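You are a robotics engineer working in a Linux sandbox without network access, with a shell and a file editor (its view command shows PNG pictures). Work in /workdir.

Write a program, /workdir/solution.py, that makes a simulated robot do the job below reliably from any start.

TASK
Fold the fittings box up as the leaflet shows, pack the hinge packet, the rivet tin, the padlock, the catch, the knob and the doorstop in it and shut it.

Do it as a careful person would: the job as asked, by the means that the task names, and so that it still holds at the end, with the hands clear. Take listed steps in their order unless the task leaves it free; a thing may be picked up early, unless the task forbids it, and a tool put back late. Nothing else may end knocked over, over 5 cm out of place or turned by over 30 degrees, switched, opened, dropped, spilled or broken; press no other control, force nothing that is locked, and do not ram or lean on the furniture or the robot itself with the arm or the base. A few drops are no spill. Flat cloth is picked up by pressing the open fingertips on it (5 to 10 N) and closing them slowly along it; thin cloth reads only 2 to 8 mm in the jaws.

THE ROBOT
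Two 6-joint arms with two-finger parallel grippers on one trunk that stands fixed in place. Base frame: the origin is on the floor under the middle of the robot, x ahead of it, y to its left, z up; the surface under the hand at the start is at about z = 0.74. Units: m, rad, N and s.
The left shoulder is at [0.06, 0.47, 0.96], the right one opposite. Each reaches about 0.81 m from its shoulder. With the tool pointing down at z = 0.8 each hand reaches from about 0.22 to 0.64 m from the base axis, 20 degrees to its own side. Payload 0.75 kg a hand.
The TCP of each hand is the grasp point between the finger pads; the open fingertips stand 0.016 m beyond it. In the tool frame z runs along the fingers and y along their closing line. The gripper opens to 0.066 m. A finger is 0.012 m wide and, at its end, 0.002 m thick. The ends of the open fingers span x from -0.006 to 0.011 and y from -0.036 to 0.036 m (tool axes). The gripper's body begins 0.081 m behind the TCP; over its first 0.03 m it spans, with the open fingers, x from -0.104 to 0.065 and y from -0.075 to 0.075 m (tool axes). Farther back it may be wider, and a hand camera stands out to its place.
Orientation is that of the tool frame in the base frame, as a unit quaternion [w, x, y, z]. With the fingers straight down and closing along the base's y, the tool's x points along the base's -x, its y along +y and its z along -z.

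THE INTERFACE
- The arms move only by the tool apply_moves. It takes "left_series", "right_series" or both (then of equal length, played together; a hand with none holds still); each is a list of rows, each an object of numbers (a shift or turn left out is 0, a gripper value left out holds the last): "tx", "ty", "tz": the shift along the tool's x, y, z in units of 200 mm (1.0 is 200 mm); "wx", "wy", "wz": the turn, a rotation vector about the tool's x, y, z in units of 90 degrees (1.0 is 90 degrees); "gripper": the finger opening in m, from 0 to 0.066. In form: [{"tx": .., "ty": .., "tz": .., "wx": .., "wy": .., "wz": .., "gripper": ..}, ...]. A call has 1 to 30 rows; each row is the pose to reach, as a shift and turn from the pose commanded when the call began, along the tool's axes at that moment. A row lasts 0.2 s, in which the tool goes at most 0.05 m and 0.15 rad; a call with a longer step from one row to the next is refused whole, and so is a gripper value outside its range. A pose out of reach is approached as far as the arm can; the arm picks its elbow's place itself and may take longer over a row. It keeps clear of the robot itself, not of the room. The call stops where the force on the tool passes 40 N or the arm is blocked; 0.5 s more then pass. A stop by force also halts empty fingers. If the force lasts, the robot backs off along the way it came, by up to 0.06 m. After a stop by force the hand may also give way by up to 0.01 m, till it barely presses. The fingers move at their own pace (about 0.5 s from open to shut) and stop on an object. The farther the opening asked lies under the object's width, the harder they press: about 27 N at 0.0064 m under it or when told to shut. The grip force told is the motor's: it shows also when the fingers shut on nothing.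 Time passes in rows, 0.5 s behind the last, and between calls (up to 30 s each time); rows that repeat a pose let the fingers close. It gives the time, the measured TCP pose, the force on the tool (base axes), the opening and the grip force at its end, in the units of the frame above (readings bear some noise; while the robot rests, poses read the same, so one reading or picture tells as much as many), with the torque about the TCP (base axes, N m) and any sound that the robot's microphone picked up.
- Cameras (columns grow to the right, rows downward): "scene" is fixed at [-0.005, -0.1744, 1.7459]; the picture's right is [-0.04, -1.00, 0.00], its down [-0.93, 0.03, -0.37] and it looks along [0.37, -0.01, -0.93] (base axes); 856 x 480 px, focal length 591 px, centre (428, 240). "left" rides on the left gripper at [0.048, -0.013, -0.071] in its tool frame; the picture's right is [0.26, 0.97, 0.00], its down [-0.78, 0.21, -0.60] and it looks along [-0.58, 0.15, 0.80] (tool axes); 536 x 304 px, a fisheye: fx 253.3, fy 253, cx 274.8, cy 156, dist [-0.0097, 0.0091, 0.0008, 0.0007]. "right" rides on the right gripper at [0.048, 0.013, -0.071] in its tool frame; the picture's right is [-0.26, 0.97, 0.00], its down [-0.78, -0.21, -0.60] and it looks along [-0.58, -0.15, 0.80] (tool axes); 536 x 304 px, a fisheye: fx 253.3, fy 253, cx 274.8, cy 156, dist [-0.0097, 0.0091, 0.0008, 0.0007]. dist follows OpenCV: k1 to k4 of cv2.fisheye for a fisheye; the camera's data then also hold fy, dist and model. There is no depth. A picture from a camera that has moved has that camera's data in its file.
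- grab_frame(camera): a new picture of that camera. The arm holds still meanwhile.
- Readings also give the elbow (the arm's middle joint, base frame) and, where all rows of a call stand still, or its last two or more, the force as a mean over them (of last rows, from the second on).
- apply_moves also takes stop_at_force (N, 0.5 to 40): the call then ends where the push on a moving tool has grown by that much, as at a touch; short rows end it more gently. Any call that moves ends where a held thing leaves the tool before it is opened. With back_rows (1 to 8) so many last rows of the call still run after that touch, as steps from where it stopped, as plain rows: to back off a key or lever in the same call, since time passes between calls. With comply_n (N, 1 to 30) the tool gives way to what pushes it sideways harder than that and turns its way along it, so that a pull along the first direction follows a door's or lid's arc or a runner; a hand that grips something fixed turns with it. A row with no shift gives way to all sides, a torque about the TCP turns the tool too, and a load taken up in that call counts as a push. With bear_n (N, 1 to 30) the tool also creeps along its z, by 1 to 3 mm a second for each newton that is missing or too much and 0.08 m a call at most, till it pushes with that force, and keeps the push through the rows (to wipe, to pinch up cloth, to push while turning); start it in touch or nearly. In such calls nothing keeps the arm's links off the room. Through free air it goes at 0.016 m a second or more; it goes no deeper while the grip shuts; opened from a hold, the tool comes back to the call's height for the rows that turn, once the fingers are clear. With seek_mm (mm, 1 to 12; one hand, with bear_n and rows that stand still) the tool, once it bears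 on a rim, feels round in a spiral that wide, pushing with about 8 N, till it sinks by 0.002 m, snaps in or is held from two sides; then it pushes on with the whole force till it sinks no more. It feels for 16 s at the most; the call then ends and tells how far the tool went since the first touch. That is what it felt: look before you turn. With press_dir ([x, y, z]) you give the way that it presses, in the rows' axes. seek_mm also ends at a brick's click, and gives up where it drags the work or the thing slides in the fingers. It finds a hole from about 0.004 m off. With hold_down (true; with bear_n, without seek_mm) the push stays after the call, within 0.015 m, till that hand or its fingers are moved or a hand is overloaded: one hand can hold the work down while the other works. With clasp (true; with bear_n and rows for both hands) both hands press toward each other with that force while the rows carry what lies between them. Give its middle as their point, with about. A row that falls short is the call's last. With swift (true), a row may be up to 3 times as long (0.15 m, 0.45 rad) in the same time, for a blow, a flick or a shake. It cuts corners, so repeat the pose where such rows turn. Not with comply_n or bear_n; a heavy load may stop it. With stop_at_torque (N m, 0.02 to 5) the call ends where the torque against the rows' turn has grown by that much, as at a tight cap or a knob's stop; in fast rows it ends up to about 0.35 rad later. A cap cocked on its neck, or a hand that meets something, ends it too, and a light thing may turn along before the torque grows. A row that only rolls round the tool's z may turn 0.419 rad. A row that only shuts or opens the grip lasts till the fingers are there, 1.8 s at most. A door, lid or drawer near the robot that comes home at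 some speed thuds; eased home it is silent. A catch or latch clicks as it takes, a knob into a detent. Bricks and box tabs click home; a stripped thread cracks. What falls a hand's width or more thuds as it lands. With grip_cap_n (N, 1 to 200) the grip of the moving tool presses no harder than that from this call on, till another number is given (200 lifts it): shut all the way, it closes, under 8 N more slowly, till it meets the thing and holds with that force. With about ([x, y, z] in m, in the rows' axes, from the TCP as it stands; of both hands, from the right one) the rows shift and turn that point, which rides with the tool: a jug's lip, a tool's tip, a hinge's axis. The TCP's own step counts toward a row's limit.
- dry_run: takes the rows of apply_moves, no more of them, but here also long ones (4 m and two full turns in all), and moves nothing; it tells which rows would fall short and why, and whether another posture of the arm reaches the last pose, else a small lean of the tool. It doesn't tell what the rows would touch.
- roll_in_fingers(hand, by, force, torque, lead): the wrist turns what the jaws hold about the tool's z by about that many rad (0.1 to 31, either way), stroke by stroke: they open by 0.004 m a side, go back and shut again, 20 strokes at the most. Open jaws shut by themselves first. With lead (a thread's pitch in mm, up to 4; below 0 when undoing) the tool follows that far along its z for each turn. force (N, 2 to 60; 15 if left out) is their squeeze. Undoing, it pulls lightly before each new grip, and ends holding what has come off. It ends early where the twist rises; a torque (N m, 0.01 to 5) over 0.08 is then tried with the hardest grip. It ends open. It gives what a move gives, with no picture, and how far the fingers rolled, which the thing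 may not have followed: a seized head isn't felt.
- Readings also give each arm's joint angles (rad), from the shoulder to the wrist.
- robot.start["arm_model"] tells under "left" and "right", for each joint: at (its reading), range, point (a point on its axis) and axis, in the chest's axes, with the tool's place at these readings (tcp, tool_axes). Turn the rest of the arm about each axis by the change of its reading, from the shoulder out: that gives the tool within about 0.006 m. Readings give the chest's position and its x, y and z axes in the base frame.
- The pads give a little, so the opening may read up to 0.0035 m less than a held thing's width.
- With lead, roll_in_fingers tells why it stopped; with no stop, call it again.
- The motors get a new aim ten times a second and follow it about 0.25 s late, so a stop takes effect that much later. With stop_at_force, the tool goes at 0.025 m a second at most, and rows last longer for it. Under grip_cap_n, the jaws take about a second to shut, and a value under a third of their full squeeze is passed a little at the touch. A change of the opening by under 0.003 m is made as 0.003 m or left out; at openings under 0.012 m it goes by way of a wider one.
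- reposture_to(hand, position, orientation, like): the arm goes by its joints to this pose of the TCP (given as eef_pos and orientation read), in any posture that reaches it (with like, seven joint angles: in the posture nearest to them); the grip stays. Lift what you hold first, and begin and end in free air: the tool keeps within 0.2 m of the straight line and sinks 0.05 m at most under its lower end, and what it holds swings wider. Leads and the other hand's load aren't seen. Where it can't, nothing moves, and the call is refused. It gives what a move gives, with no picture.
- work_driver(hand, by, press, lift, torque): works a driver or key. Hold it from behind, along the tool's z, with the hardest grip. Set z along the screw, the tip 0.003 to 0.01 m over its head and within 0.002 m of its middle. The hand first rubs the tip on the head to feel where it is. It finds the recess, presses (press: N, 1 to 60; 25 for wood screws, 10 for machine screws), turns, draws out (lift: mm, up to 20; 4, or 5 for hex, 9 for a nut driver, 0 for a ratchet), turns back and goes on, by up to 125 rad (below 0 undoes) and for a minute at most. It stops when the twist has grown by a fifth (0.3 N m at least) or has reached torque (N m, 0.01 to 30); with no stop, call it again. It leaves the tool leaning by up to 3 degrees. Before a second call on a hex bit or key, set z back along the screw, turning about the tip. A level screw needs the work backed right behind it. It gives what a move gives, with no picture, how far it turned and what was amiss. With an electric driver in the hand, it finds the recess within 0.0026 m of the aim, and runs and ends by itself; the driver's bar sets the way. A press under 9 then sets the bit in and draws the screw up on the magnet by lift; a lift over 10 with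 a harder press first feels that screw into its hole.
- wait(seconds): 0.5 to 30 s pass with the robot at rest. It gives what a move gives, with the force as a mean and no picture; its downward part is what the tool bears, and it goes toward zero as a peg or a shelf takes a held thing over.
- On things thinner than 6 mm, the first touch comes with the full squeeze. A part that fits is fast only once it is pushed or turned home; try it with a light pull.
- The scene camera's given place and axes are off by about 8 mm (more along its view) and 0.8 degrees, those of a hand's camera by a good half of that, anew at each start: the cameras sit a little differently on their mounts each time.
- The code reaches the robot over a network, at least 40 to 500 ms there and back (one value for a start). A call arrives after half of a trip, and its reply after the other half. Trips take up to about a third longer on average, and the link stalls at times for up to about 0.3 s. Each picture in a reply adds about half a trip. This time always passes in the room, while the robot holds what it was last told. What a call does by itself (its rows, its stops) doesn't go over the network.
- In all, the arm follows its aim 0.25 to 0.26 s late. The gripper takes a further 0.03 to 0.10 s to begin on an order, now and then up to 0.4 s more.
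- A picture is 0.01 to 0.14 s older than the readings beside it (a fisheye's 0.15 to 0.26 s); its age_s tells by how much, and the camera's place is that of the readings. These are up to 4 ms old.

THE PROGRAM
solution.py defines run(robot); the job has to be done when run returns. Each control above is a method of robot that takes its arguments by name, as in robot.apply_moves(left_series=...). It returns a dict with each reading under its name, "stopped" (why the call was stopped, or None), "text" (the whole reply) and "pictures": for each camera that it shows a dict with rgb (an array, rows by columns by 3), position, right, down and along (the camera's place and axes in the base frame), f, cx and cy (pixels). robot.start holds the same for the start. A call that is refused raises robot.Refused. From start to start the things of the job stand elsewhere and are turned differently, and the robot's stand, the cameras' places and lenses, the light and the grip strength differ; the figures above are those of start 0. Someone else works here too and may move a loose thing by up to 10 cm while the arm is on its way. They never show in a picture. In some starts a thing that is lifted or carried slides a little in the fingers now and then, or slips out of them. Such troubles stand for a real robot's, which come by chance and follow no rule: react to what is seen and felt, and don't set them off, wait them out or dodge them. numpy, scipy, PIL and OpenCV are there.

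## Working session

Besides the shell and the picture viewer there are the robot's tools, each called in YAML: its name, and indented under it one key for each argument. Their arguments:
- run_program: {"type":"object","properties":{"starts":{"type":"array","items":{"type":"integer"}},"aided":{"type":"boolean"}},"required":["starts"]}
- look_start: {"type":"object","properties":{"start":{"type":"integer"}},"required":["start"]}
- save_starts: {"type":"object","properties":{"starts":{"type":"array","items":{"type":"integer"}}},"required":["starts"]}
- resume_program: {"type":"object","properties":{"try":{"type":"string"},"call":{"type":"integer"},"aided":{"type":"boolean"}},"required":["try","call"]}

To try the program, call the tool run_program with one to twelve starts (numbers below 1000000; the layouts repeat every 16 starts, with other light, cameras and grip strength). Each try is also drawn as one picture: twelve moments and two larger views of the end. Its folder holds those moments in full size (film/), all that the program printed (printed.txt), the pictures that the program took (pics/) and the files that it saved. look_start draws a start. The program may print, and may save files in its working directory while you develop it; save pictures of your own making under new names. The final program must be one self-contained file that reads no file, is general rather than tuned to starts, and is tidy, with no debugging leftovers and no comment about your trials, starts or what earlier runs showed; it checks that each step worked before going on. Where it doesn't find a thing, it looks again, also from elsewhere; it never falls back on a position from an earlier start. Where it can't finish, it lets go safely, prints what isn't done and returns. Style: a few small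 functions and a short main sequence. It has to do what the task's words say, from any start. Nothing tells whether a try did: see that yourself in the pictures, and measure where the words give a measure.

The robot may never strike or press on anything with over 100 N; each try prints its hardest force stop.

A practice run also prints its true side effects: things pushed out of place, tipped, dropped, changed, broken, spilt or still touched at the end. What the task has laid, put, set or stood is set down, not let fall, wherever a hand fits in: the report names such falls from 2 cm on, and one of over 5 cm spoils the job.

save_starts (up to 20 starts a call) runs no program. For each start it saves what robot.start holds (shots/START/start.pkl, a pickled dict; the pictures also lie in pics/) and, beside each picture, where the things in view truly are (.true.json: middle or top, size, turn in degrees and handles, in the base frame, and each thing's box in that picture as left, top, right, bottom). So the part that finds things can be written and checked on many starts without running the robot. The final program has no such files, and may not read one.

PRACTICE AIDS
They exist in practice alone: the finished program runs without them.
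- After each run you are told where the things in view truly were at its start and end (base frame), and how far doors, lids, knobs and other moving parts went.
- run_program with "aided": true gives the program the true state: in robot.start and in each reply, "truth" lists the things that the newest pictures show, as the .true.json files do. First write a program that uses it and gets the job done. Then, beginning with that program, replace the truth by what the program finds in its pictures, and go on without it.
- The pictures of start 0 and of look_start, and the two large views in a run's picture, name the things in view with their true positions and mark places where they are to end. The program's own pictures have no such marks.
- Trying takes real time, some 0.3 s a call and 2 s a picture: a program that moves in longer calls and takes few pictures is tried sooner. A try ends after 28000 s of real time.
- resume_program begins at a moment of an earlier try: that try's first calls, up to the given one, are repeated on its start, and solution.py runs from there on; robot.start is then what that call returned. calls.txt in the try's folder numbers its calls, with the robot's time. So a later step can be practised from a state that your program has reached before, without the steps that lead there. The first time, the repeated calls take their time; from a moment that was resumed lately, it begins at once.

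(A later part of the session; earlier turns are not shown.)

run_program:
  starts: [0,5,8,11]
  aided: true

```text
start 0: the program ran to its end; ended at 581 s after 358 calls; force stops 1, the hardest at 40 N; side effects: order box lid is still touched; picture: runs/075_start0/film.png
truly, at the start (base frame, m): fittings box middle [0.391, -0.166, 0.741], turned 159.0 degrees; hinge packet middle [0.306, -0.532, 0.75], turned 62.0 degrees; fittings box inside top [0.391, -0.168, 0.743], turned 159.0 degrees; rivet tin middle [0.555, -0.358, 0.75], turned -12.0 degrees; padlock middle [0.395, -0.462, 0.748], turned -167.0 degrees; catch middle [0.298, 0.192, 0.748], turned 112.0 degrees; knob middle [0.391, 0.18, 0.752], turned -83.0 degrees; doorstop middle [0.576, 0.173, 0.751], turned 49.0 degrees; fittings box right front ear middle [0.313, -0.029, 0.741], turned to -0.0 degrees (shut 90.0, open 0.0); fittings box left lid wing middle [0.425, -0.39, 0.741], turned to 0.0 degrees (shut 90.0, open 0.0); fittings box left back ear middle [0.47, -0.302, 0.741], turned to 0.0 degrees (shut 90.0, open 0.0); fittings box right side middle [0.277, -0.123, 0.741], turned to 0.0 degrees (shut 90.0, open 0.0); fittings box lid middle [0.322, -0.348, 0.741], turned to -0.0 degrees (shut 90.0, open 0.0); fittings box back wall middle [0.356, -0.259, 0.741], turned to -0.0 degrees (shut 90.0, open 0.0); fittings box front wall middle [0.427, -0.073, 0.741], turned to -0.0 degrees (shut 90.0, open 0.0); fittings box wall top middle [0.437, -0.046, 0.741], turned to -0.0 degrees (shut 90.0, open 0.0)
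truly, at the end (base frame, m): fittings box middle [0.406, 0.096, 0.742], turned -179.0 degrees; hinge packet middle [0.523, -0.476, 0.75], turned 46.0 degrees; fittings box inside top [0.406, 0.095, 0.743], turned -179.0 degrees; rivet tin middle [0.555, -0.358, 0.75], turned -12.0 degrees; padlock middle [0.609, -0.47, 0.748], turned 178.0 degrees; catch middle [0.3, 0.381, 0.748], turned 90.0 degrees; knob middle [0.525, 0.336, 0.752], turned -78.0 degrees; doorstop middle [0.64, 0.141, 0.751], turned 49.0 degrees; fittings box lid middle [0.408, -0.098, 0.741], turned to 0.1 degrees (shut 90.0, open 0.0); fittings box lid flap middle [0.408, -0.187, 0.745], turned to 10.7 degrees (shut 90.0, open 0.0); fittings box back wall middle [0.407, -0.003, 0.741], turned to -0.1 degrees (shut 90.0, open 0.0); fittings box left lid wing middle [0.518, -0.1, 0.747], turned to 17.5 degrees (shut 90.0, open 0.0); fittings box right lid wing middle [0.297, -0.102, 0.745], turned to 10.0 degrees (shut 90.0, open 0.0); fittings box right back ear middle [0.289, -0.004, 0.755], turned to 0.0 degrees (shut 90.0, open 0.0); fittings box left back ear middle [0.528, -0.002, 0.749], turned to -0.0 degrees (shut 90.0, open 0.0); fittings box right side middle [0.288, 0.095, 0.755], turned to 33.1 degrees (shut 90.0, open 0.0)
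truly, parts that move: fittings box right front ear turns from 90 (shut) to 0 (open) degrees: -0 at the start, -0 to 0.3 on the way, 0.3 at the end; fittings box left lid wing turns from 90 (shut) to 0 (open) degrees: 0 at the start, 0 to 41.2 on the way, 17.5 at the end; fittings box left back ear turns from 90 (shut) to 0 (open) degrees: 0 at the start, 0 to 0 on the way, -0 at the end; fittings box right side turns from 90 (shut) to 0 (open) degrees: 0 at the start, 0 to 70.8 on the way, 33.1 at the end; fittings box lid turns from 90 (shut) to 0 (open) degrees: -0 at the start, -0.2 to 0.1 on the way, 0.1 at the end; fittings box back wall turns from 90 (shut) to 0 (open) degrees: -0 at the start, -0.1 to 0.2 on the way, -0.1 at the end; fittings box front wall turns from 90 (shut) to 0 (open) degrees: -0 at the start, -0 to 27.2 on the way, 8.9 at the end; fittings box wall top turns from 90 (shut) to 0 (open) degrees: -0 at the start, -0.2 to 12 on the way, -0.2 at the end

start 5: the program ran to its end; ended at 482 s after 333 calls; force stops 0; side effects: order box lid is still touched; picture: runs/075_start5/film.png
truly, at the start (base frame, m): fittings box middle [0.464, -0.002, 0.741], turned -176.0 degrees; hinge packet middle [0.381, -0.353, 0.75], turned -104.0 degrees; fittings box inside top [0.465, -0.004, 0.743], turned -176.0 degrees; rivet tin middle [0.305, -0.367, 0.75], turned -108.0 degrees; padlock middle [0.607, -0.329, 0.748], turned 4.0 degrees; catch middle [0.686, 0.251, 0.748], turned 113.0 degrees; knob middle [0.532, 0.274, 0.752], turned -39.0 degrees; doorstop middle [0.324, 0.209, 0.751], turned 148.0 degrees; water tube middle [0.363, 0.735, 0.783], turned -90.0 degrees; electrode cap middle [0.351, 0.645, 0.752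], turned -90.0 degrees; flat hinge middle [0.331, 0.935, 0.759], turned -90.0 degrees; fittings box right lid wing middle [0.367, -0.207, 0.741], turned to 0.0 degrees (shut 90.0, open 0.0); fittings box right back ear middle [0.349, -0.11, 0.741], turned to 0.0 degrees (shut 90.0, open 0.0); fittings box right side middle [0.343, -0.011, 0.741], turned to 0.0 degrees (shut 90.0, open 0.0); fittings box lid middle [0.478, -0.196, 0.741], turned to 0.0 degrees (shut 90.0, open 0.0); fittings box back wall middle [0.471, -0.102, 0.741], turned to -0.0 degrees (shut 90.0, open 0.0)
truly, at the end (base frame, m): fittings box middle [0.406, 0.104, 0.742], turned -180.0 degrees; hinge packet middle [0.481, -0.387, 0.75], turned -90.0 degrees; fittings box inside top [0.406, 0.103, 0.743], turned -180.0 degrees; rivet tin middle [0.305, -0.367, 0.75], turned -108.0 degrees; padlock middle [0.56, -0.387, 0.748], turned 2.0 degrees; catch middle [0.686, 0.251, 0.748], turned 113.0 degrees; knob middle [0.556, 0.309, 0.752], turned -42.0 degrees; fittings box lid middle [0.406, -0.09, 0.741], turned to 0.1 degrees (shut 90.0, open 0.0); fittings box lid flap middle [0.406, -0.179, 0.745], turned to 11.1 degrees (shut 90.0, open 0.0); fittings box back wall middle [0.406, 0.005, 0.741], turned to -0.1 degrees (shut 90.0, open 0.0); fittings box left lid wing middle [0.516, -0.093, 0.747], turned to 17.6 degrees (shut 90.0, open 0.0); fittings box right lid wing middle [0.295, -0.093, 0.745], turned to 11.3 degrees (shut 90.0, open 0.0); fittings box left back ear middle [0.527, 0.005, 0.747], turned to -0.0 degrees (shut 90.0, open 0.0); fittings box right back ear middle [0.284, 0.005, 0.747], turned to 0.4 degrees (shut 90.0, open 0.0); fittings box left side middle [0.527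, 0.105, 0.747], turned to 12.9 degrees (shut 90.0, open 0.0); fittings box right side middle [0.284, 0.104, 0.747], turned to 12.7 degrees (shut 90.0, open 0.0)
truly, parts that move: fittings box right lid wing turns from 90 (shut) to 0 (open) degrees: 0 at the start, 0 to 31.7 on the way, 11.3 at the end; fittings box right back ear turns from 90 (shut) to 0 (open) degrees: 0 at the start, 0 to 0.4 on the way, 0.4 at the end; fittings box right side turns from 90 (shut) to 0 (open) degrees: 0 at the start, 0 to 34.2 on the way, 12.7 at the end; fittings box lid turns from 90 (shut) to 0 (open) degrees: 0 at the start, -0.3 to 0.1 on the way, 0.1 at the end; fittings box back wall turns from 90 (shut) to 0 (open) degrees: -0 at the start, -0.2 to 0.3 on the way, -0.1 at the end; fittings box inner wall turns from 90 (shut) to 0 (open) degrees: -0 at the start, -1.6 to 12 on the way, 0.3 at the end; fittings box wall top turns from 90 (shut) to 0 (open) degrees: -0 at the start, -0 to 16 on the way, 3.9 at the end; fittings box front wall turns from 90 (shut) to 0 (open) degrees: -0 at the start, -0 to 26.7 on the way, 8.7 at the end

start 8: the program crashed; ended at 165 s after 84 calls; force stops 0; side effects: order box front is still touched; order box lid is still touched; picture: runs/075_start8/film.png
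truly, at the start (base frame, m): fittings box middle [0.349, -0.024, 0.741], turned 153.0 degrees; hinge packet middle [0.308, -0.38, 0.75], turned 151.0 degrees; fittings box inside top [0.349, -0.025, 0.743], turned 153.0 degrees; rivet tin middle [0.501, -0.356, 0.75], turned 149.0 degrees; padlock middle [0.422, -0.358, 0.748], turned 8.0 degrees; catch middle [0.25, 0.198, 0.748], turned 0.0 degrees; knob middle [0.633, 0.281, 0.752], turned -103.0 degrees; doorstop middle [0.295, 0.284, 0.751], turned 34.0 degrees; fittings box front wall middle [0.395, 0.065, 0.741], turned to -0.0 degrees (shut 90.0, open 0.0); fittings box wall top middle [0.408, 0.091, 0.741], turned to -0.0 degrees (shut 90.0, open 0.0); fittings box right front ear middle [0.286, 0.121, 0.741], turned to -0.0 degrees (shut 90.0, open 0.0); fittings box inner wall middle [0.421, 0.116, 0.741], turned to -0.0 degrees (shut 90.0, open 0.0); fittings box right side middle [0.241, 0.032, 0.741], turned to 0.0 degrees (shut 90.0, open 0.0); fittings box left front ear middle [0.504, 0.01, 0.741], turned to -0.0 degrees (shut 90.0, open 0.0); fittings box lid middle [0.261, -0.197, 0.741], turned to -0.0 degrees (shut 90.0, open 0.0); fittings box back wall middle [0.304, -0.113, 0.741], turned to -0.0 degrees (shut 90.0, open 0.0)
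truly, at the end (base frame, m): fittings box middle [0.349, -0.024, 0.741], turned 153.0 degrees; hinge packet middle [0.403, -0.434, 0.75], turned 136.0 degrees; fittings box inside top [0.349, -0.025, 0.743], turned 153.0 degrees; rivet tin middle [0.501, -0.356, 0.75], turned 149.0 degrees; padlock middle [0.422, -0.358, 0.748], turned 8.0 degrees; catch middle [0.303, 0.448, 0.748], turned 137.0 degrees; knob middle [0.633, 0.281, 0.752], turned -103.0 degrees; doorstop middle [0.47, 0.348, 0.751], turned 39.0 degrees; fittings box front wall middle [0.395, 0.065, 0.741], turned to -0.0 degrees (shut 90.0, open 0.0); fittings box lid middle [0.261, -0.197, 0.741], turned to 0.0 degrees (shut 90.0, open 0.0); fittings box wall top middle [0.408, 0.091, 0.741], turned to 0.3 degrees (shut 90.0, open 0.0); fittings box inner wall middle [0.421, 0.116, 0.742], turned to 0.0 degrees (shut 90.0, open 0.0); fittings box lid flap middle [0.22, -0.277, 0.741], turned to 0.0 degrees (shut 90.0, open 0.0); fittings box back wall middle [0.304, -0.113, 0.741], turned to -0.0 degrees (shut 90.0, open 0.0); fittings box left lid wing middle [0.359, -0.25, 0.741], turned to 0.0 degrees (shut 90.0, open 0.0); fittings box right lid wing middle [0.161, -0.149, 0.741], turned to -0.0 degrees (shut 90.0, open 0.0)
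truly, parts that move: fittings box front wall turns from 90 (shut) to 0 (open) degrees: -0 at the start, -0 to -0 on the way, -0 at the end; fittings box wall top turns from 90 (shut) to 0 (open) degrees: -0 at the start, -0 to 0.3 on the way, 0.3 at the end; fittings box right front ear turns from 90 (shut) to 0 (open) degrees: -0 at the start, -0 to -0 on the way, 0 at the end; fittings box inner wall turns from 90 (shut) to 0 (open) degrees: -0 at the start, -0 to -0 on the way, 0 at the end; fittings box right side turns from 90 (shut) to 0 (open) degrees: 0 at the start, 0 to 0 on the way, 0 at the end; fittings box left front ear turns from 90 (shut) to 0 (open) degrees: -0 at the start, -0 to -0 on the way, 0 at the end; fittings box lid turns from 90 (shut) to 0 (open) degrees: -0 at the start, -0 to -0 on the way, 0 at the end; fittings box back wall turns from 90 (shut) to 0 (open) degrees: -0 at the start, -0 to -0 on the way, -0 at the end
Traceback (most recent call last):
  File "solution.py", line 10, in run
    drag(job,stations(job)[st])
    ~~~~^^^^^^^^^^^^^^^^^^^^^^^
  File "/workdir/dev/built.py", line 1258, in drag
    press(job, arm, light_hold(job, arm, spots, place))
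    ~~~~~^^^^^^^^^^^^^^^^^^^^^^^^^^^^^^^^^^^^^^^^^^^^^^
  File "/workdir/dev/built.py", line 1213, in press
    job.move(arm, goal, goal.pushing(job.box.axes @ how.push * 0.75), step=3)
    ~~~~~~~~^^^^^^^^^^^^^^^^^^^^^^^^^^^^^^^^^^^^^^^^^^^^^^^^^^^^^^^^^^^^^^^^^
  File "/workdir/dev/built.py", line 815, in move
    self.play({mover: series + series[-1:] * hold for mover, series in rows.items()}, **options)
    ~~~~~~~~~^^^^^^^^^^^^^^^^^^^^^^^^^^^^^^^^^^^^^^^^^^^^^^^^^^^^^^^^^^^^^^^^^^^^^^^^^^^^^^^^^^^
  File "/workdir/dev/built.py", line 800, in play
    raise Failed(reply['stopped'] or 'a pose was out of reach')
built.Failed: a pose was out of reach

start 11: the program ran to its end; ended at 501 s after 322 calls; force stops 1, the hardest at 40 N; side effects: order box lid is still touched; picture: runs/075_start11/film.png
truly, at the start (base frame, m): fittings box middle [0.389, -0.011, 0.741], turned 161.0 degrees; hinge packet middle [0.503, -0.385, 0.75], turned -13.0 degrees; fittings box inside top [0.389, -0.013, 0.743], turned 161.0 degrees; rivet tin middle [0.529, -0.194, 0.75], turned -176.0 degrees; padlock middle [0.6, -0.273, 0.748], turned 173.0 degrees; catch middle [0.41, 0.324, 0.748], turned -66.0 degrees; knob middle [0.413, 0.231, 0.752], turned -27.0 degrees; doorstop middle [0.582, 0.169, 0.751], turned 58.0 degrees; fittings box lid middle [0.325, -0.195, 0.741], turned to -0.0 degrees (shut 90.0, open 0.0); fittings box back wall middle [0.356, -0.106, 0.741], turned to -0.0 degrees (shut 90.0, open 0.0); fittings box left lid wing middle [0.429, -0.234, 0.741], turned to 0.0 degrees (shut 90.0, open 0.0); fittings box left back ear middle [0.472, -0.145, 0.741], turned to 0.0 degrees (shut 90.0, open 0.0); fittings box lid flap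 middle [0.295, -0.28, 0.741], turned to 0.0 degrees (shut 90.0, open 0.0); fittings box right lid wing middle [0.219, -0.161, 0.741], turned to 0.0 degrees (shut 90.0, open 0.0); fittings box left side middle [0.504, -0.052, 0.741], turned to 0.0 degrees (shut 90.0, open 0.0); fittings box right back ear middle [0.241, -0.065, 0.741], turned to 0.0 degrees (shut 90.0, open 0.0)
truly, at the end (base frame, m): fittings box middle [0.404, 0.095, 0.742], turned -180.0 degrees; hinge packet middle [0.503, -0.385, 0.75], turned -13.0 degrees; rivet tin middle [0.528, -0.298, 0.75], turned -175.0 degrees; padlock middle [0.6, -0.273, 0.748], turned 173.0 degrees; catch middle [0.47, 0.36, 0.748], turned -46.0 degrees; knob middle [0.403, 0.346, 0.752], turned -28.0 degrees; doorstop middle [0.59, 0.276, 0.751], turned 54.0 degrees; fittings box lid middle [0.405, -0.099, 0.741], turned to 0.2 degrees (shut 90.0, open 0.0); fittings box lid flap middle [0.405, -0.189, 0.744], turned to 6.2 degrees (shut 90.0, open 0.0); fittings box back wall middle [0.404, -0.005, 0.741], turned to -0.2 degrees (shut 90.0, open 0.0); fittings box left lid wing middle [0.515, -0.102, 0.748], turned to 20.1 degrees (shut 90.0, open 0.0); fittings box right lid wing middle [0.293, -0.103, 0.743], turned to 5.2 degrees (shut 90.0, open 0.0); fittings box left back ear middle [0.525, -0.004, 0.75], turned to 0.0 degrees (shut 90.0, open 0.0); fittings box right back ear middle [0.282, -0.005, 0.745], turned to 0.1 degrees (shut 90.0, open 0.0); fittings box left side middle [0.525, 0.095, 0.75], turned to 18.3 degrees (shut 90.0, open 0.0); fittings box right side middle [0.282, 0.094, 0.745], turned to 8.2 degrees (shut 90.0, open 0.0)
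truly, parts that move: fittings box lid turns from 90 (shut) to 0 (open) degrees: -0 at the start, -0.4 to 0.2 on the way, 0.2 at the end; fittings box back wall turns from 90 (shut) to 0 (open) degrees: -0 at the start, -0.2 to 0.4 on the way, -0.2 at the end; fittings box left lid wing turns from 90 (shut) to 0 (open) degrees: 0 at the start, 0 to 45.3 on the way, 20.1 at the end; fittings box left back ear turns from 90 (shut) to 0 (open) degrees: 0 at the start, 0 to 0.1 on the way, 0 at the end; fittings box lid flap turns from 90 (shut) to 0 (open) degrees: 0 at the start, -0.1 to 23.5 on the way, 6.2 at the end; fittings box right lid wing turns from 90 (shut) to 0 (open) degrees: 0 at the start, 0 to 20.4 on the way, 5.2 at the end; fittings box left side turns from 90 (shut) to 0 (open) degrees: 0 at the start, 0 to 43.2 on the way, 18.3 at the end; fittings box right back ear turns from 90 (shut) to 0 (open) degrees: 0 at the start, 0 to 0.1 on the way, 0.1 at the end
```

```bash
cd /workdir; for r in runs/075*; do echo $r; grep -h "TRIAL\|^F\|force\|state [02p]\|FAILED\|!!" $r/log.txt | cut -c1-150; done
```

```text
runs/075_start0
169 t298 state 0 [420  71  -1] l[116  14   6]e[0 4 0]w66F29 r[ 5 -3  7]e[ 1 -2  0]w42F28
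171 t302 state 20 [420  71  -1] fs=30 l[110  14  32]e[-4  5  8]w66F29 r[ 5 -3  7]e[ 1 -2  0]w42F27
173 t305 state pried [420  71  -1] fs=40 l[104  14  39]e[-5  5  5]w66F28 r[ 4 -2  7]e[ 0 -2  0]w42F27
TRIAL far side 0 16.9
182 t318 state 0 [418  70  -1] fs=17 l[-113    6    5]e[0 0 0]w66F27 r[ 3 -4  6]e[-3 -4  0]w38F30
   !! 184 stopped in row 3 (right hand): the force on the tool passed its limit at 40 N (the readings are from after the stop); the commanded pose is 
F stopped in row 3 (right hand): the force on the tool passed its limit at 40 N (the readings are from after the stop); the commanded pose is now the 
TRIAL near side 0 0.7
206 t363 state 0 [419  65   0] fs=17 l[-113    7    6]e[-1 -2  1]w66F29 r[ 0 -5  6]e[-5 -4  0]w38F31
208 t367 state 20 [420  63   0] fs=17 ns=18 l[-111    8   21]e[ 0 -4 -2]w66F19 r[ 0 -4  6]e[-4 -6  0]w38F25
210 t370 state pried [421  63   0] fs=17 ns=71 l[-78  17  38]e[29  6  6]w66F6 r[-1 -4  6]e[-4 -6  0]w38F31
TRIAL near side 1 33.8
247 t425 state 0 [393  43   0] fs=17 ns=33 l[  3 152  10]e[-3  3 -1]w66F21 r[  2 -56   6]e[-1 -2  0]w66F24
249 t428 state 20 [393  43   0] fs=17 ns=33 l[ -1 125  54]e[ -6 -17   7]w66F7 r[  2 -56   6]e[-1 -2  0]w66F26
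251 t431 state pried [393  43   0] fs=17 ns=33 l[ -2 116  72]e[ -7 -17   5]w66F7 r[  2 -56   6]e[-1 -2  0]w66F26
TRIAL front 0 0.2
262 t441 state 0 [393  43   0] fs=17 ns=33 l[  8 152  10]e[ 1  4 -1]w66F19 r[  2 -56   6]e[ 0 -2  0]w66F27
264 t444 state 20 [393  43  -1] F=13 T=12 I=11 fs=17 ns=33 l[  5 136  50]e[ 0 -6  3]w66F10 r[  3 -56   6]e[ 0 -3  0]w66F27
266 t447 state pried [393  43  -1] F=27 T=12 I=11 fs=17 ns=33 l[  4 124  72]e[-1 -9  4]w66F10 r[  3 -56   6]e[ 0 -2  0]w66F27
TRIAL front 1 7.6
   force 303 right [36. 10.  1.] pry
303 t504 state 0 [408  91   0] F=9 fs=17 ns=33 l[ -30 -186    7]e[-2 -2  1]w42F30 r[ 103 -205    7]e[-3 -5  1]w66F37
305 t507 state 20 [409  90  -1] F=9 fs=17 ns=33 fw=33 l[ -28 -186    7]e[-2 -2  1]w42F28 r[  99 -203   30]e[-6 -6  9]w66F27
307 t510 state pried [409  90  -1] F=9 fs=17 ns=33 fw=41 l[ -28 -186    7]e[-2 -2  0]w42F29 r[  95 -203   36]e[-7 -7  6]w66F26
TRIAL far wing 0 17.6
328 t540 state 0 [407  93  -1] F=9 fs=17 ns=33 fw=18 l[  33 -184    7]e[-3  3  1]w38F26 r[ -98 -203    5]e[-1  1  0]w66F29
330 t543 state 20 [407  95  -1] F=9 fs=17 ns=33 fw=18 nw=19 l[  34 -184    7]e[-2  5  0]w38F29 r[ -95 -204   19]e[ 0  3 -1]w66F21
332 t546 state pried [407  95  -1] F=9 fs=17 ns=33 fw=18 nw=29 l[  34 -184    6]e[-2  5  0]w38F31 r[ -92 -204   26]e[-1  2 -2]w66F17
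TRIAL near wing 0 10.0
351 t573 state 0 [407  95   0] F=9 fs=17 ns=33 fw=18 nw=10 l[   2 -170    6]e[-1  1  0]w40F24 r[   6 -275    5]e[0 1 1]w66F32
353 t576 state 20 [406  96   0] F=9 P=17 fs=17 ns=33 fw=18 nw=10 l[   3 -170    7]e[-1  3  0]w40F27 r[   9 -273   18]e[ 2  2 -2]w66F21
355 t579 state pried [406  96   1] F=9 P=31 fs=17 ns=33 fw=18 nw=10 l[   1 -170    7]e[-1  3  0]w40F28 r[   5 -269   27]e[ 3  2 -1]w66F20
TRIAL flap 0 10.7
runs/075_start11
154 t252 state 0 [417  78  -1] l[118   6  10]e[-1  2  4]w66F31 r[ 4 -9  4]e[ 0 -4 -2]w42F27
156 t256 state 20 [416  79   0] fs=29 l[113   5  35]e[-5  4 11]w66F30 r[ 4 -9  4]e[-1 -3 -3]w41F26
158 t258 state pried [416  79   0] fs=43 l[106   5  46]e[-8  4 11]w66F10 r[ 4 -9  4]e[-1 -3 -3]w41F25
TRIAL far side 0 18.4
169 t274 state 0 [413  76   0] fs=18 l[-111    4    9]e[-2 -3  4]w66F32 r[ 2 -9  3]e[-6 -6 -3]w39F25
171 t278 state 20 [415  75   0] fs=18 ns=13 l[-109    4   20]e[-1 -5 -3]w66F20 r[ 1 -9  3]e[-5 -7 -3]w39F24
173 t280 state pried [415  75   0] fs=18 ns=26 l[-105    4   31]e[-1 -5 -2]w66F17 r[ 1 -9  3]e[-4 -7 -3]w39F27
TRIAL near side 0 8.1
211 t335 state 0 [391  45   0] fs=18 ns=8 l[ 12 150  13]e[0 4 3]w66F28 r[  2 -60   3]e[-1 -3 -3]w66F22
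213 t338 state 20 [392  44  -1] F=10 T=14 I=13 fs=18 ns=8 l[ 12 138  55]e[ 4 -3  7]w66F11 r[  3 -60   3]e[ 0 -4 -3]w66F26
215 t341 state pried [392  44  -1] F=17 T=25 I=14 fs=18 ns=8 l[ 12 124  75]e[ 4 -7  7]w66F8 r[  3 -60   3]e[ 0 -4 -3]w66F24
TRIAL front 0 1.6
   force 226 left [-12.  21.  31.] pry
226 t351 state 0 [392  44  -1] T=6 fs=18 ns=8 l[  8 152  13]e[-1  7  2]w66F39 r[  3 -60   3]e[ 0 -4 -3]w66F23
228 t354 state 20 [393  43  -1] F=17 T=18 I=7 fs=18 ns=8 l[  9 128  52]e[  0 -13   5]w66F9 r[  2 -59   3]e[ 0 -4 -3]w66F27
230 t357 state pried [393  43  -1] F=28 T=19 I=8 fs=18 ns=8 l[  5 116  70]e[ -4 -15   3]w66F10 r[  2 -59   3]e[ 0 -4 -3]w66F27
TRIAL front 1 9.2
   force 270 left [-14.   7.  31.] pry
   force 270 right [34. 10.  1.] pry
270 t416 state 0 [408  90  -1] F=9 T=9 fs=18 ns=8 l[ -29 -186   11]e[-1 -1  5]w41F35 r[ 105 -210    4]e[-2 -8 -3]w66F36
272 t419 state 20 [409  90  -1] F=9 T=9 fs=18 ns=8 fw=34 l[ -30 -186   11]e[-1 -1  5]w41F32 r[  97 -211   29]e[-6 -8  7]w66F26
274 t422 state pried [409  90  -1] F=9 T=9 fs=18 ns=8 fw=45 l[ -30 -186   11]e[-1 -1  5]w41F33 r[  92 -211   35]e[-8 -8  5]w66F24
TRIAL far wing 0 20.1
   force 291 left [ 18. -17.  25.] pry
291 t448 state 0 [407  92  -1] F=9 T=9 fs=18 ns=8 fw=20 l[  33 -191   11]e[-3 -1  5]w38F35 r[ -97 -207    3]e[ 1 -1 -2]w66F21
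293 t451 state 20 [407  93  -1] F=9 T=9 fs=18 ns=8 fw=20 nw=20 l[  34 -191   11]e[-2  0  5]w38F32 r[ -94 -206   18]e[ 1  1 -3]w66F20
   !! 295 stopped in row 3 (left hand): the force on the tool passed its limit at 40 N (the readings are from after the stop); the commanded pose is n
F stopped in row 3 (left hand): the force on the tool passed its limit at 40 N (the readings are from after the stop); the commanded pose is now the m
TRIAL near wing 0 5.1
315 t493 state 0 [406  93  -1] F=9 T=9 fs=18 ns=8 fw=20 nw=5 l[   6 -170   11]e[2 1 5]w40F29 r[   5 -276    3]e[-2  2 -1]w66F30
317 t496 state 20 [404  95   0] F=9 T=9 P=24 fs=18 ns=8 fw=20 nw=5 l[   6 -171   11]e[3 3 5]w40F31 r[   7 -273   21]e[2 4 1]w66F22
319 t499 state pried [404  95   0] F=9 T=9 P=6 fs=18 ns=8 fw=20 nw=5 l[   5 -171   11]e[3 2 5]w40F29 r[ -10 -231   38]e[-15  43  10]w66F7
   force 321 left [-6.  6. 33.] pry
TRIAL flap 0 6.2
runs/075_start5
   force 144 left [32. -9.  8.] pry
144 t233 state 0 [419  83   1] l[113   8   8]e[-1  8  2]w66F34 r[  1 -11   6]e[ 0 -2 -1]w42F32
   force 146 left [32. -7. -2.] lift
146 t236 state 20 [417  85   2] fs=21 l[110   8  27]e[-3 12  2]w66F33 r[  1 -12   6]e[-2 -1  0]w41F29
148 t239 state pried [417  85   2] fs=34 l[104   8  37]e[-4 12  3]w66F32 r[  1 -12   6]e[-2 -1  0]w41F29
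TRIAL far side 0 12.9
159 t253 state 0 [415  82   3] fs=13 l[-117    5    6]e[-2  0  1]w66F28 r[ -2 -11   5]e[-6 -2 -1]w38F30
161 t256 state 20 [417  80   2] fs=13 ns=18 l[-115    3   21]e[-1 -2 -2]w66F19 r[ -2 -11   5]e[-5 -5 -1]w38F25
163 t259 state pried [417  80   2] fs=13 ns=34 l[-109    3   35]e[ 1 -2  2]w66F19 r[ -2 -11   5]e[-5 -5 -1]w38F26
TRIAL near side 0 12.7
222 t335 state 0 [393  50   1] fs=13 ns=13 l[  7 145  11]e[0 5 0]w66F26 r[ -4 -63   5]e[-3 -2 -1]w66F23
224 t338 state 20 [394  49   1] F=10 T=13 I=12 fs=13 ns=13 l[  6 131  52]e[ 0 -4  4]w66F12 r[ -5 -62   5]e[-2 -2 -1]w66F24
226 t341 state pried [394  49   1] fs=13 ns=13 l[ -7 104  73]e[-12 -21   5]w66F7 r[ -5 -62   5]e[-2 -2 -1]w66F26
TRIAL front 0 0.3
237 t350 state 0 [394  49   1] fs=13 ns=13 l[  7 144  11]e[0 3 1]w66F28 r[ -5 -62   5]e[-2 -2 -1]w66F24
239 t353 state 20 [394  49   0] F=12 T=16 I=11 fs=13 ns=13 l[  6 127  52]e[ 1 -7  5]w66F11 r[ -4 -62   5]e[-2 -3 -1]w66F28
241 t356 state pried [394  49   0] F=27 T=16 I=11 fs=13 ns=13 l[  1 112  71]e[ -4 -13   3]w66F8 r[ -4 -62   5]e[-2 -3 -1]w66F26
TRIAL front 1 7.9
   force 280 right [32. 10.  2.] pry
280 t410 state 0 [406 100   0] F=9 T=4 fs=13 ns=13 l[ -32 -192    7]e[ 2 -1  1]w41F28 r[  96 -213    6]e[-1 -4  0]w66F33
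282 t413 state 20 [407  99  -1] F=9 T=4 fs=13 ns=13 fw=30 l[ -31 -192    7]e[ 2 -1  1]w41F29 r[  93 -212   29]e[-5 -6  7]w66F28
284 t416 state pried [407  99  -1] F=9 T=4 fs=13 ns=13 fw=42 l[ -31 -192    7]e[ 2 -1  1]w41F31 r[  88 -213   35]e[-6 -7  5]w66F26
TRIAL far wing 0 17.6
303 t442 state 0 [406 103  -1] F=9 T=4 fs=13 ns=13 fw=18 l[  23 -193    7]e[-3  3  1]w38F32 r[-106 -211    5]e[-1 -2  0]w66F26
305 t445 state 20 [406 104  -1] F=9 T=4 fs=13 ns=13 fw=18 nw=16 l[  24 -193    7]e[-2  4  1]w38F27 r[-103 -211   17]e[-1  0 -3]w66F18
307 t448 state pried [406 104  -1] F=9 T=4 fs=13 ns=13 fw=18 nw=32 l[  24 -192    7]e[-2  5  1]w38F29 r[ -99 -211   27]e[ 0  0 -1]w66F15
TRIAL near wing 0 11.3
326 t474 state 0 [408 102  -1] F=9 T=4 fs=13 ns=13 fw=18 nw=11 l[  -2 -176    7]e[1 1 1]w40F24 r[  -2 -281    5]e[-1  2  0]w66F28
328 t477 state 20 [406 104   0] F=9 T=4 P=14 fs=13 ns=13 fw=18 nw=11 l[  -3 -176    7]e[2 3 1]w40F28 r[  -2 -280   16]e[ 2  3 -4]w66F20
330 t480 state pried [406 104   0] F=9 T=4 P=32 fs=13 ns=13 fw=18 nw=11 l[  -3 -176    7]e[2 3 1]w40F28 r[  -2 -275   28]e[2 4 0]w66F16
TRIAL flap 0 11.1
runs/075_start8
   !! 84 right hand out of reach, approached as far as the arm can: row 3 (row 3: the arm would meet the robot's body; short by 0.004 m and 0.017 rad)
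```

```bash
cd /workdir && grep -h "out of reach" runs/*/log.txt runs/*/printed.txt | cut -c1-400 | sort | uniq | tail -8; tail -3 runs/075_start8/calls.txt | cut -c1-600; grep -v route runs/075_start8/log.txt | tail -12 | cut -c1-200; grep -n "trunk\|body" dev/*.py | grep -v built | head
```

```text
125 t237 FAILED a pose was out of reach ['make_room:1546', 'drag:1196', 'press:1165', 'move:780', 'play:765'] l[  2 100   7]e[0 0 0]w50
135 t259 FAILED a pose was out of reach ['make_room:1546', 'drag:1196', 'press:1165', 'move:780', 'play:765'] l[  1 100  10]e[0 0 0]w50
333 t602 FAILED a pose was out of reach ['lock_front:1556', 'roll_wall:1369', 'grip:783', 'move:780', 'play:765'] l[ 6 82 58]e[0 0 0]w16 r[-14 -18  32]e[0 0 0]w66
F a pose is out of reach
Trouble: a pose was out of reach
built.Failed: a pose was out of reach
left hand out of reach, approached as far as the arm can: row 9 (row 9: joint 4 at its end (1 is at the shoulder); short by 0.005 m and 0.035 rad)
right hand out of reach, approached as far as the arm can: row 1 (row 1: the arm is stretched; short by 0.004 m and 0.0 rad)
82 162.7 s apply_moves
83 163.7 s apply_moves
84 165.1 s apply_moves
22 t60 plan hinge packet 22.6 ('right', [0.0, 0.0, -1.0], [395, -438, 740, 135])
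27 t68 item hinge packet [ 302 -383  740  150] 0.95 [-5.5 -3.   0.  -1. ]
29 t72 held ('hinge packet', 24.299999999999997)
37 t83 plan catch 13.9 ('left', [-0.53, -0.01, -0.85], [312, 448, 740, 135])
43 t96 item catch [247 196 740   1] 0.60 [-3.  -2.5  0.   1. ]
47 t103 held ('catch', 17.7)
59 t123 plan doorstop 18.9 ('left', [0.0, 0.0, -1.0], [475, 345, 740, 45])
62 t129 item doorstop [298 284 740   0] 0.96 [3.5 0.5 0.  0. ]
64 t134 held ('doorstop', 28.8)
75 t152 look l press 0.54 [347 -29 -28] [-1.7 -5.  -0.7]
81 t161 look r press 0.55 [350 -28 -28] [ 0.7 -4.5 -0.7]
   !! 84 right hand out of reach, approached as far as the arm can: row 3 (row 3: the arm would meet the robot's body; short by 0.004 m and 0.017 rad)
dev/reach2.py:20:        print(f'{n:10s}{x:4d}',*[f'{min(a.ease(g) for a,g in gs):4.0f}' for gs in G],' trunk',round(min(headroom(a.balls(a.solve(g)[0],g.width)[8:]).min() for a,g in G[5])))
```

View /workdir/runs/075_start8/film.png

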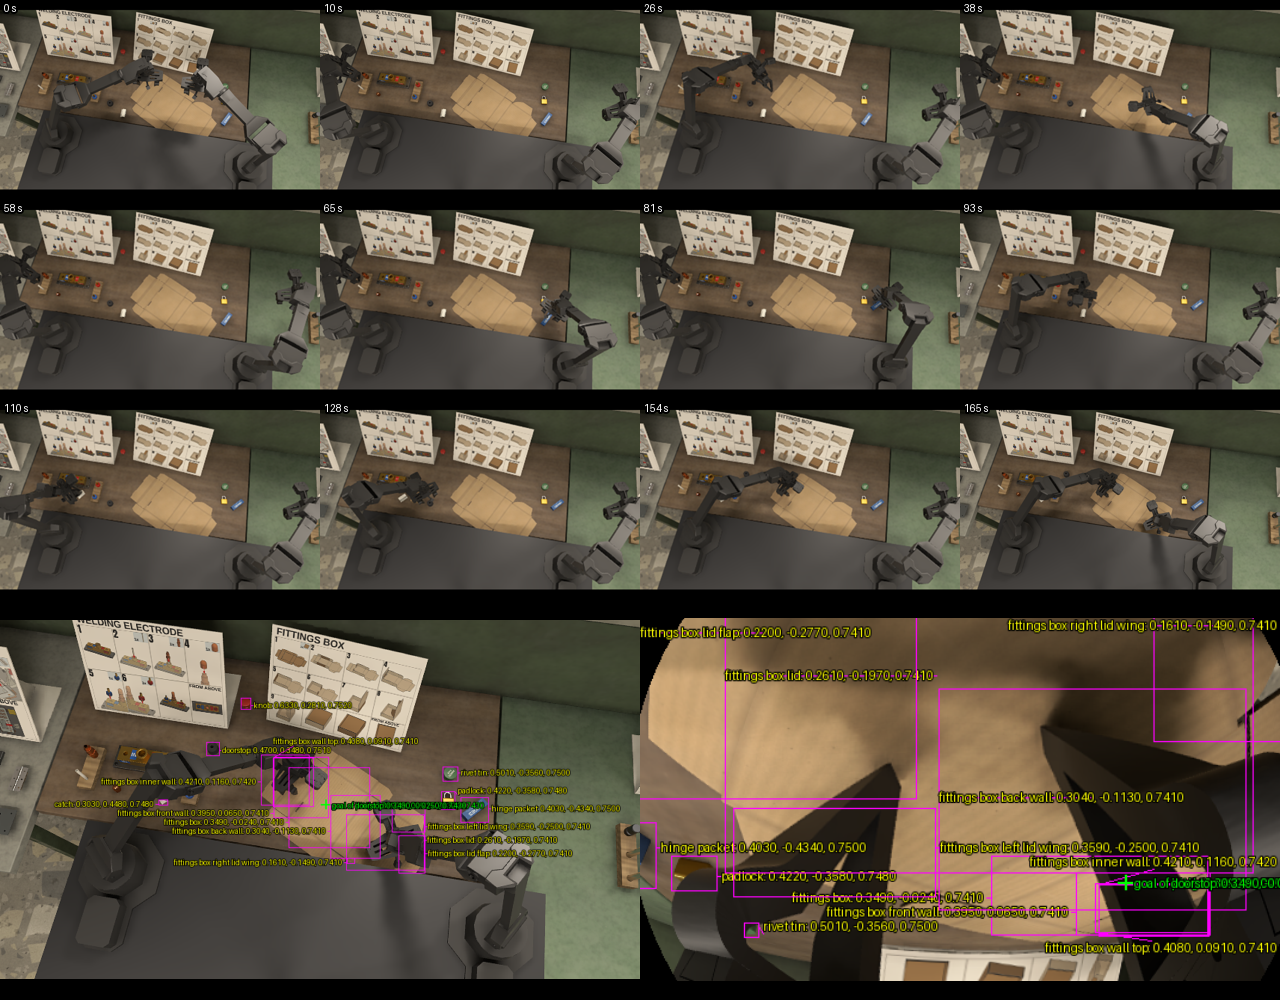

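```bash
cd /workdir && cat > solution.py <<'E'
def run(robot):
    def show(r): print(r['right_eef_pos'], [l for l in r['text'].split('\n') if 'reach' in l or 'command' in l], r['stopped'])
    show(robot.start)
    show(robot.apply_moves(right_series=[{'tx':-0.2*k} for k in range(1,9)]))
    show(robot.apply_moves(right_series=[{'tx':0.2*k} for k in range(1,9)]))
    show(robot.apply_moves(right_series=[{'tx':-0.2*k} for k in [*range(1,9),*range(7,-1,-1)]]))
    show(robot.apply_moves(right_series=[{'tx':0}]))
E
```

```text
(no output)
```

run_program:
  starts: [0]
  aided: true

```text
start 0: the program ran to its end; ended at 9 s after 4 calls; force stops 0; side effects: none; picture: runs/076_start0/film.png
truly, at the start (base frame, m): fittings box middle [0.391, -0.166, 0.741], turned 159.0 degrees; hinge packet middle [0.306, -0.532, 0.75], turned 62.0 degrees; fittings box inside top [0.391, -0.168, 0.743], turned 159.0 degrees; rivet tin middle [0.555, -0.358, 0.75], turned -12.0 degrees; padlock middle [0.395, -0.462, 0.748], turned -167.0 degrees; catch middle [0.298, 0.192, 0.748], turned 112.0 degrees; knob middle [0.391, 0.18, 0.752], turned -83.0 degrees; doorstop middle [0.576, 0.173, 0.751], turned 49.0 degrees; fittings box right front ear middle [0.313, -0.029, 0.741], turned to -0.0 degrees (shut 90.0, open 0.0); fittings box left lid wing middle [0.425, -0.39, 0.741], turned to 0.0 degrees (shut 90.0, open 0.0); fittings box left back ear middle [0.47, -0.302, 0.741], turned to 0.0 degrees (shut 90.0, open 0.0); fittings box right side middle [0.277, -0.123, 0.741], turned to 0.0 degrees (shut 90.0, open 0.0); fittings box lid middle [0.322, -0.348, 0.741], turned to -0.0 degrees (shut 90.0, open 0.0); fittings box back wall middle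 [0.356, -0.259, 0.741], turned to -0.0 degrees (shut 90.0, open 0.0); fittings box front wall middle [0.427, -0.073, 0.741], turned to -0.0 degrees (shut 90.0, open 0.0); fittings box wall top middle [0.437, -0.046, 0.741], turned to -0.0 degrees (shut 90.0, open 0.0)
truly, at the end (base frame, m): fittings box middle [0.391, -0.166, 0.741], turned 159.0 degrees; hinge packet middle [0.306, -0.532, 0.75], turned 62.0 degrees; fittings box inside top [0.391, -0.168, 0.743], turned 159.0 degrees; rivet tin middle [0.555, -0.358, 0.75], turned -12.0 degrees; padlock middle [0.395, -0.462, 0.748], turned -167.0 degrees; catch middle [0.298, 0.192, 0.748], turned 112.0 degrees; knob middle [0.391, 0.18, 0.752], turned -83.0 degrees; doorstop middle [0.576, 0.173, 0.751], turned 49.0 degrees; fittings box right front ear middle [0.313, -0.029, 0.741], turned to -0.0 degrees (shut 90.0, open 0.0); fittings box lid middle [0.322, -0.348, 0.741], turned to -0.0 degrees (shut 90.0, open 0.0); fittings box right lid wing middle [0.217, -0.311, 0.741], turned to 0.0 degrees (shut 90.0, open 0.0); fittings box lid flap middle [0.29, -0.432, 0.741], turned to 0.0 degrees (shut 90.0, open 0.0); fittings box right side middle [0.277, -0.123, 0.741], turned to 0.0 degrees (shut 90.0, open 0.0); fittings box back wall middle [0.356, -0.259, 0.741], turned to -0.0 degrees (shut 90.0, open 0.0); fittings box right back ear middle [0.242, -0.216, 0.741], turned to 0.0 degrees (shut 90.0, open 0.0); fittings box wall top middle [0.437, -0.046, 0.741], turned to -0.0 degrees (shut 90.0, open 0.0)
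truly, parts that move: fittings box right front ear turns from 90 (shut) to 0 (open) degrees: -0 at the start, -0 to -0 on the way, -0 at the end; fittings box left lid wing turns from 90 (shut) to 0 (open) degrees: 0 at the start, 0 to 0 on the way, 0 at the end; fittings box left back ear turns from 90 (shut) to 0 (open) degrees: 0 at the start, 0 to 0 on the way, 0 at the end; fittings box right side turns from 90 (shut) to 0 (open) degrees: 0 at the start, 0 to 0 on the way, 0 at the end; fittings box lid turns from 90 (shut) to 0 (open) degrees: -0 at the start, -0 to -0 on the way, -0 at the end; fittings box back wall turns from 90 (shut) to 0 (open) degrees: -0 at the start, -0 to -0 on the way, -0 at the end; fittings box front wall turns from 90 (shut) to 0 (open) degrees: -0 at the start, -0 to -0 on the way, -0 at the end; fittings box wall top turns from 90 (shut) to 0 (open) degrees: -0 at the start, -0 to -0 on the way, -0 at the end
[0.4195, -0.3434, 0.9974] [] None
[0.5993, -0.3379, 1.0003] ['right hand out of reach, approached as far as the arm can: row 5 (row 5: the arm is stretched; short by 0.021 m and 0.0 rad)'] None
[0.2821, -0.3422, 1.0013] [] None
[0.2824, -0.3418, 0.998] [] None
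[0.2813, -0.3424, 0.9978] [] None
```

```bash
cd /workdir && cat runs/076_start0/printed.txt
```

```text
[0.4195, -0.3434, 0.9974] [] None
[0.5993, -0.3379, 1.0003] ['right hand out of reach, approached as far as the arm can: row 5 (row 5: the arm is stretched; short by 0.021 m and 0.0 rad)'] None
[0.2821, -0.3422, 1.0013] [] None
[0.2824, -0.3418, 0.998] [] None
[0.2813, -0.3424, 0.9978] [] None
```

```bash
cd /workdir && cat > solution.py <<'E'
def run(robot):
    def show(r): print(r['time_s'],r['right_eef_pos'],r['left_eef_pos'],r['right_joint angles'], [l for l in r['text'].split('\n') if not l.startswith(('left','right_','chest'))], r['stopped']); return r
    s=show(robot.start)
    def wiggle():
        show(robot.apply_moves(right_series=[{'tz':-0.2},{'tz':-0.2},{'tz':0}]))
        show(robot.apply_moves(right_series=[{'tz':0.2},{'tz':0.2},{'tz':0}]))
    wiggle()
    r=show(robot.apply_moves(right_series=[{'tx':-0.2*k} for k in range(1,9)],left_series=[{'ty':0.02*k} for k in range(1,9)]))
    show(robot.apply_moves(right_series=[{'tx':0.2*k} for k in range(1,5)],left_series=[{'ty':-0.04*k} for k in range(1,5)]))
    show(robot.reposture_to(hand='right',position=s['right_eef_pos'],orientation=s['right_orientation'],like=s['right_joint angles']))
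    wiggle()
    show(robot.reposture_to(hand='right',position=s['right_eef_pos'],orientation=s['right_orientation'],like=s['right_joint angles']))
    wiggle()
    show(robot.apply_moves(right_series=[{'tz':-0.05}],stop_at_force=0.5))
E
```

```text
(no output)
```

run_program:
  starts: [0]
  aided: true

```text
start 0: the program ran to its end; ended at 15 s after 11 calls; force stops 0; side effects: none; picture: runs/077_start0/film.png
truly, at the start (base frame, m): fittings box middle [0.391, -0.166, 0.741], turned 159.0 degrees; hinge packet middle [0.306, -0.532, 0.75], turned 62.0 degrees; fittings box inside top [0.391, -0.168, 0.743], turned 159.0 degrees; rivet tin middle [0.555, -0.358, 0.75], turned -12.0 degrees; padlock middle [0.395, -0.462, 0.748], turned -167.0 degrees; catch middle [0.298, 0.192, 0.748], turned 112.0 degrees; knob middle [0.391, 0.18, 0.752], turned -83.0 degrees; doorstop middle [0.576, 0.173, 0.751], turned 49.0 degrees; fittings box right front ear middle [0.313, -0.029, 0.741], turned to -0.0 degrees (shut 90.0, open 0.0); fittings box left lid wing middle [0.425, -0.39, 0.741], turned to 0.0 degrees (shut 90.0, open 0.0); fittings box left back ear middle [0.47, -0.302, 0.741], turned to 0.0 degrees (shut 90.0, open 0.0); fittings box right side middle [0.277, -0.123, 0.741], turned to 0.0 degrees (shut 90.0, open 0.0); fittings box lid middle [0.322, -0.348, 0.741], turned to -0.0 degrees (shut 90.0, open 0.0); fittings box back wall middle [0.356, -0.259, 0.741], turned to -0.0 degrees (shut 90.0, open 0.0); fittings box front wall middle [0.427, -0.073, 0.741], turned to -0.0 degrees (shut 90.0, open 0.0); fittings box wall top middle [0.437, -0.046, 0.741], turned to -0.0 degrees (shut 90.0, open 0.0)
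truly, at the end (base frame, m): fittings box middle [0.391, -0.166, 0.741], turned 159.0 degrees; hinge packet middle [0.306, -0.532, 0.75], turned 62.0 degrees; fittings box inside top [0.391, -0.168, 0.743], turned 159.0 degrees; rivet tin middle [0.555, -0.358, 0.75], turned -12.0 degrees; padlock middle [0.395, -0.462, 0.748], turned -167.0 degrees; catch middle [0.298, 0.192, 0.748], turned 112.0 degrees; knob middle [0.391, 0.18, 0.752], turned -83.0 degrees; doorstop middle [0.576, 0.173, 0.751], turned 49.0 degrees; fittings box right front ear middle [0.313, -0.029, 0.741], turned to -0.0 degrees (shut 90.0, open 0.0); fittings box left lid wing middle [0.425, -0.39, 0.741], turned to 0.0 degrees (shut 90.0, open 0.0); fittings box left back ear middle [0.47, -0.302, 0.741], turned to 0.0 degrees (shut 90.0, open 0.0); fittings box lid middle [0.322, -0.348, 0.741], turned to -0.0 degrees (shut 90.0, open 0.0); fittings box back wall middle [0.356, -0.259, 0.741], turned to -0.0 degrees (shut 90.0, open 0.0); fittings box right side middle [0.277, -0.123, 0.741], turned to 0.0 degrees (shut 90.0, open 0.0); fittings box front wall middle [0.427, -0.073, 0.741], turned to -0.0 degrees (shut 90.0, open 0.0); fittings box lid flap middle [0.29, -0.432, 0.741], turned to 0.0 degrees (shut 90.0, open 0.0)
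truly, parts that move: fittings box right front ear turns from 90 (shut) to 0 (open) degrees: -0 at the start, -0 to -0 on the way, -0 at the end; fittings box left lid wing turns from 90 (shut) to 0 (open) degrees: 0 at the start, 0 to 0 on the way, 0 at the end; fittings box left back ear turns from 90 (shut) to 0 (open) degrees: 0 at the start, 0 to 0 on the way, 0 at the end; fittings box right side turns from 90 (shut) to 0 (open) degrees: 0 at the start, 0 to 0 on the way, 0 at the end; fittings box lid turns from 90 (shut) to 0 (open) degrees: -0 at the start, -0 to -0 on the way, -0 at the end; fittings box back wall turns from 90 (shut) to 0 (open) degrees: -0 at the start, -0 to -0 on the way, -0 at the end; fittings box front wall turns from 90 (shut) to 0 (open) degrees: -0 at the start, -0 to -0 on the way, -0 at the end; fittings box wall top turns from 90 (shut) to 0 (open) degrees: -0 at the start, -0 to -0 on the way, -0 at the end
1, 0.9864] [0.339, 0.101, 0.0, 1.655, 0.002, 1.403, 0.335] ['time_s: 0.0'] None
1.2 [0.4208, -0.3424, 1.0018] [0.2871, -0.0056, 0.9866] [0.339, 0.099, 0.0, 1.642, 0.002, 1.41, 0.337] ['time_s: 1.2', "right joints allow a turn about the tool's z of: [2.618, -3.316]"] None
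2.5 [0.4177, -0.3435, 0.9903] [0.2872, -0.0056, 0.9868] [0.339, 0.112, 0.0, 1.665, 0.003, 1.4, 0.337] ['time_s: 2.5', "right joints allow a turn about the tool's z of: [2.618, -3.316]"] None
4.5 [0.6, -0.3407, 0.9978] [0.286, 0.0122, 0.9787] [0.234, 0.937, 0.0, 0.265, 0.003, 1.946, 0.234] ['time_s: 4.5', 'right hand out of reach, approached as far as the arm can: row 5 (row 5: the arm is stretched; short by 0.021 m and 0.0 rad)', "right joints allow a turn about the tool's z of: [2.793, -3.142]"] None
6.3 [0.4423, -0.3439, 0.9938] [0.2893, -0.0158, 0.9868] [0.318, 0.178, 0.0, 1.564, 0.003, 1.426, 0.314] ['time_s: 6.3', "right joints allow a turn about the tool's z of: [2.618, -3.316]"] None
7.3 [0.4205, -0.3433, 0.9878] [0.2894, -0.0161, 0.9867] [0.337, 0.131, 0.0, 1.649, 0.003, 1.41, 0.335] ['time_s: 7.3'] None
8.6 [0.42, -0.342, 0.9952] [0.2893, -0.0163, 0.9868] [0.34, 0.113, 0.0, 1.646, 0.003, 1.41, 0.339] ['time_s: 8.6', "right joints allow a turn about the tool's z of: [2.618, -3.316]"] None
9.9 [0.4142, -0.344, 0.9828] [0.2893, -0.0164, 0.9868] [0.34, 0.12, 0.0, 1.681, 0.003, 1.398, 0.339] ['time_s: 9.9', "right joints allow a turn about the tool's z of: [2.618, -3.316]"] None
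10.8 [0.4161, -0.3433, 0.9868] [0.2893, -0.0165, 0.9869] [0.34, 0.12, 0.0, 1.667, 0.003, 1.403, 0.339] ['time_s: 10.8'] None
12.1 [0.4195, -0.344, 0.9968] [0.2892, -0.0165, 0.9869] [0.335, 0.11, 0.0, 1.646, 0.003, 1.417, 0.333] ['time_s: 12.1', "right joints allow a turn about the tool's z of: [2.618, -3.316]"] None
13.4 [0.4148, -0.3442, 0.9804] [0.2892, -0.0166, 0.9869] [0.339, 0.124, 0.0, 1.684, 0.003, 1.391, 0.339] ['time_s: 13.4', "right joints allow a turn about the tool's z of: [2.618, -3.316]"] None
14.5 [0.4167, -0.3436, 0.984] [0.289, -0.0168, 0.9867] [0.34, 0.12, 0.0, 1.676, 0.002, 1.391, 0.339] ['time_s: 14.5', "right joints allow a turn about the tool's z of: [2.618, -3.316]", "stopped in row 1 (right hand): the force on the tool changed by as much as was asked; the commanded pose now lies on the row's line, as far along as the tool got"] stopped in row 1 (right hand): the force on the tool changed by as much as was asked; the commanded pose now lies on the row's line, as far along as the tool got
```

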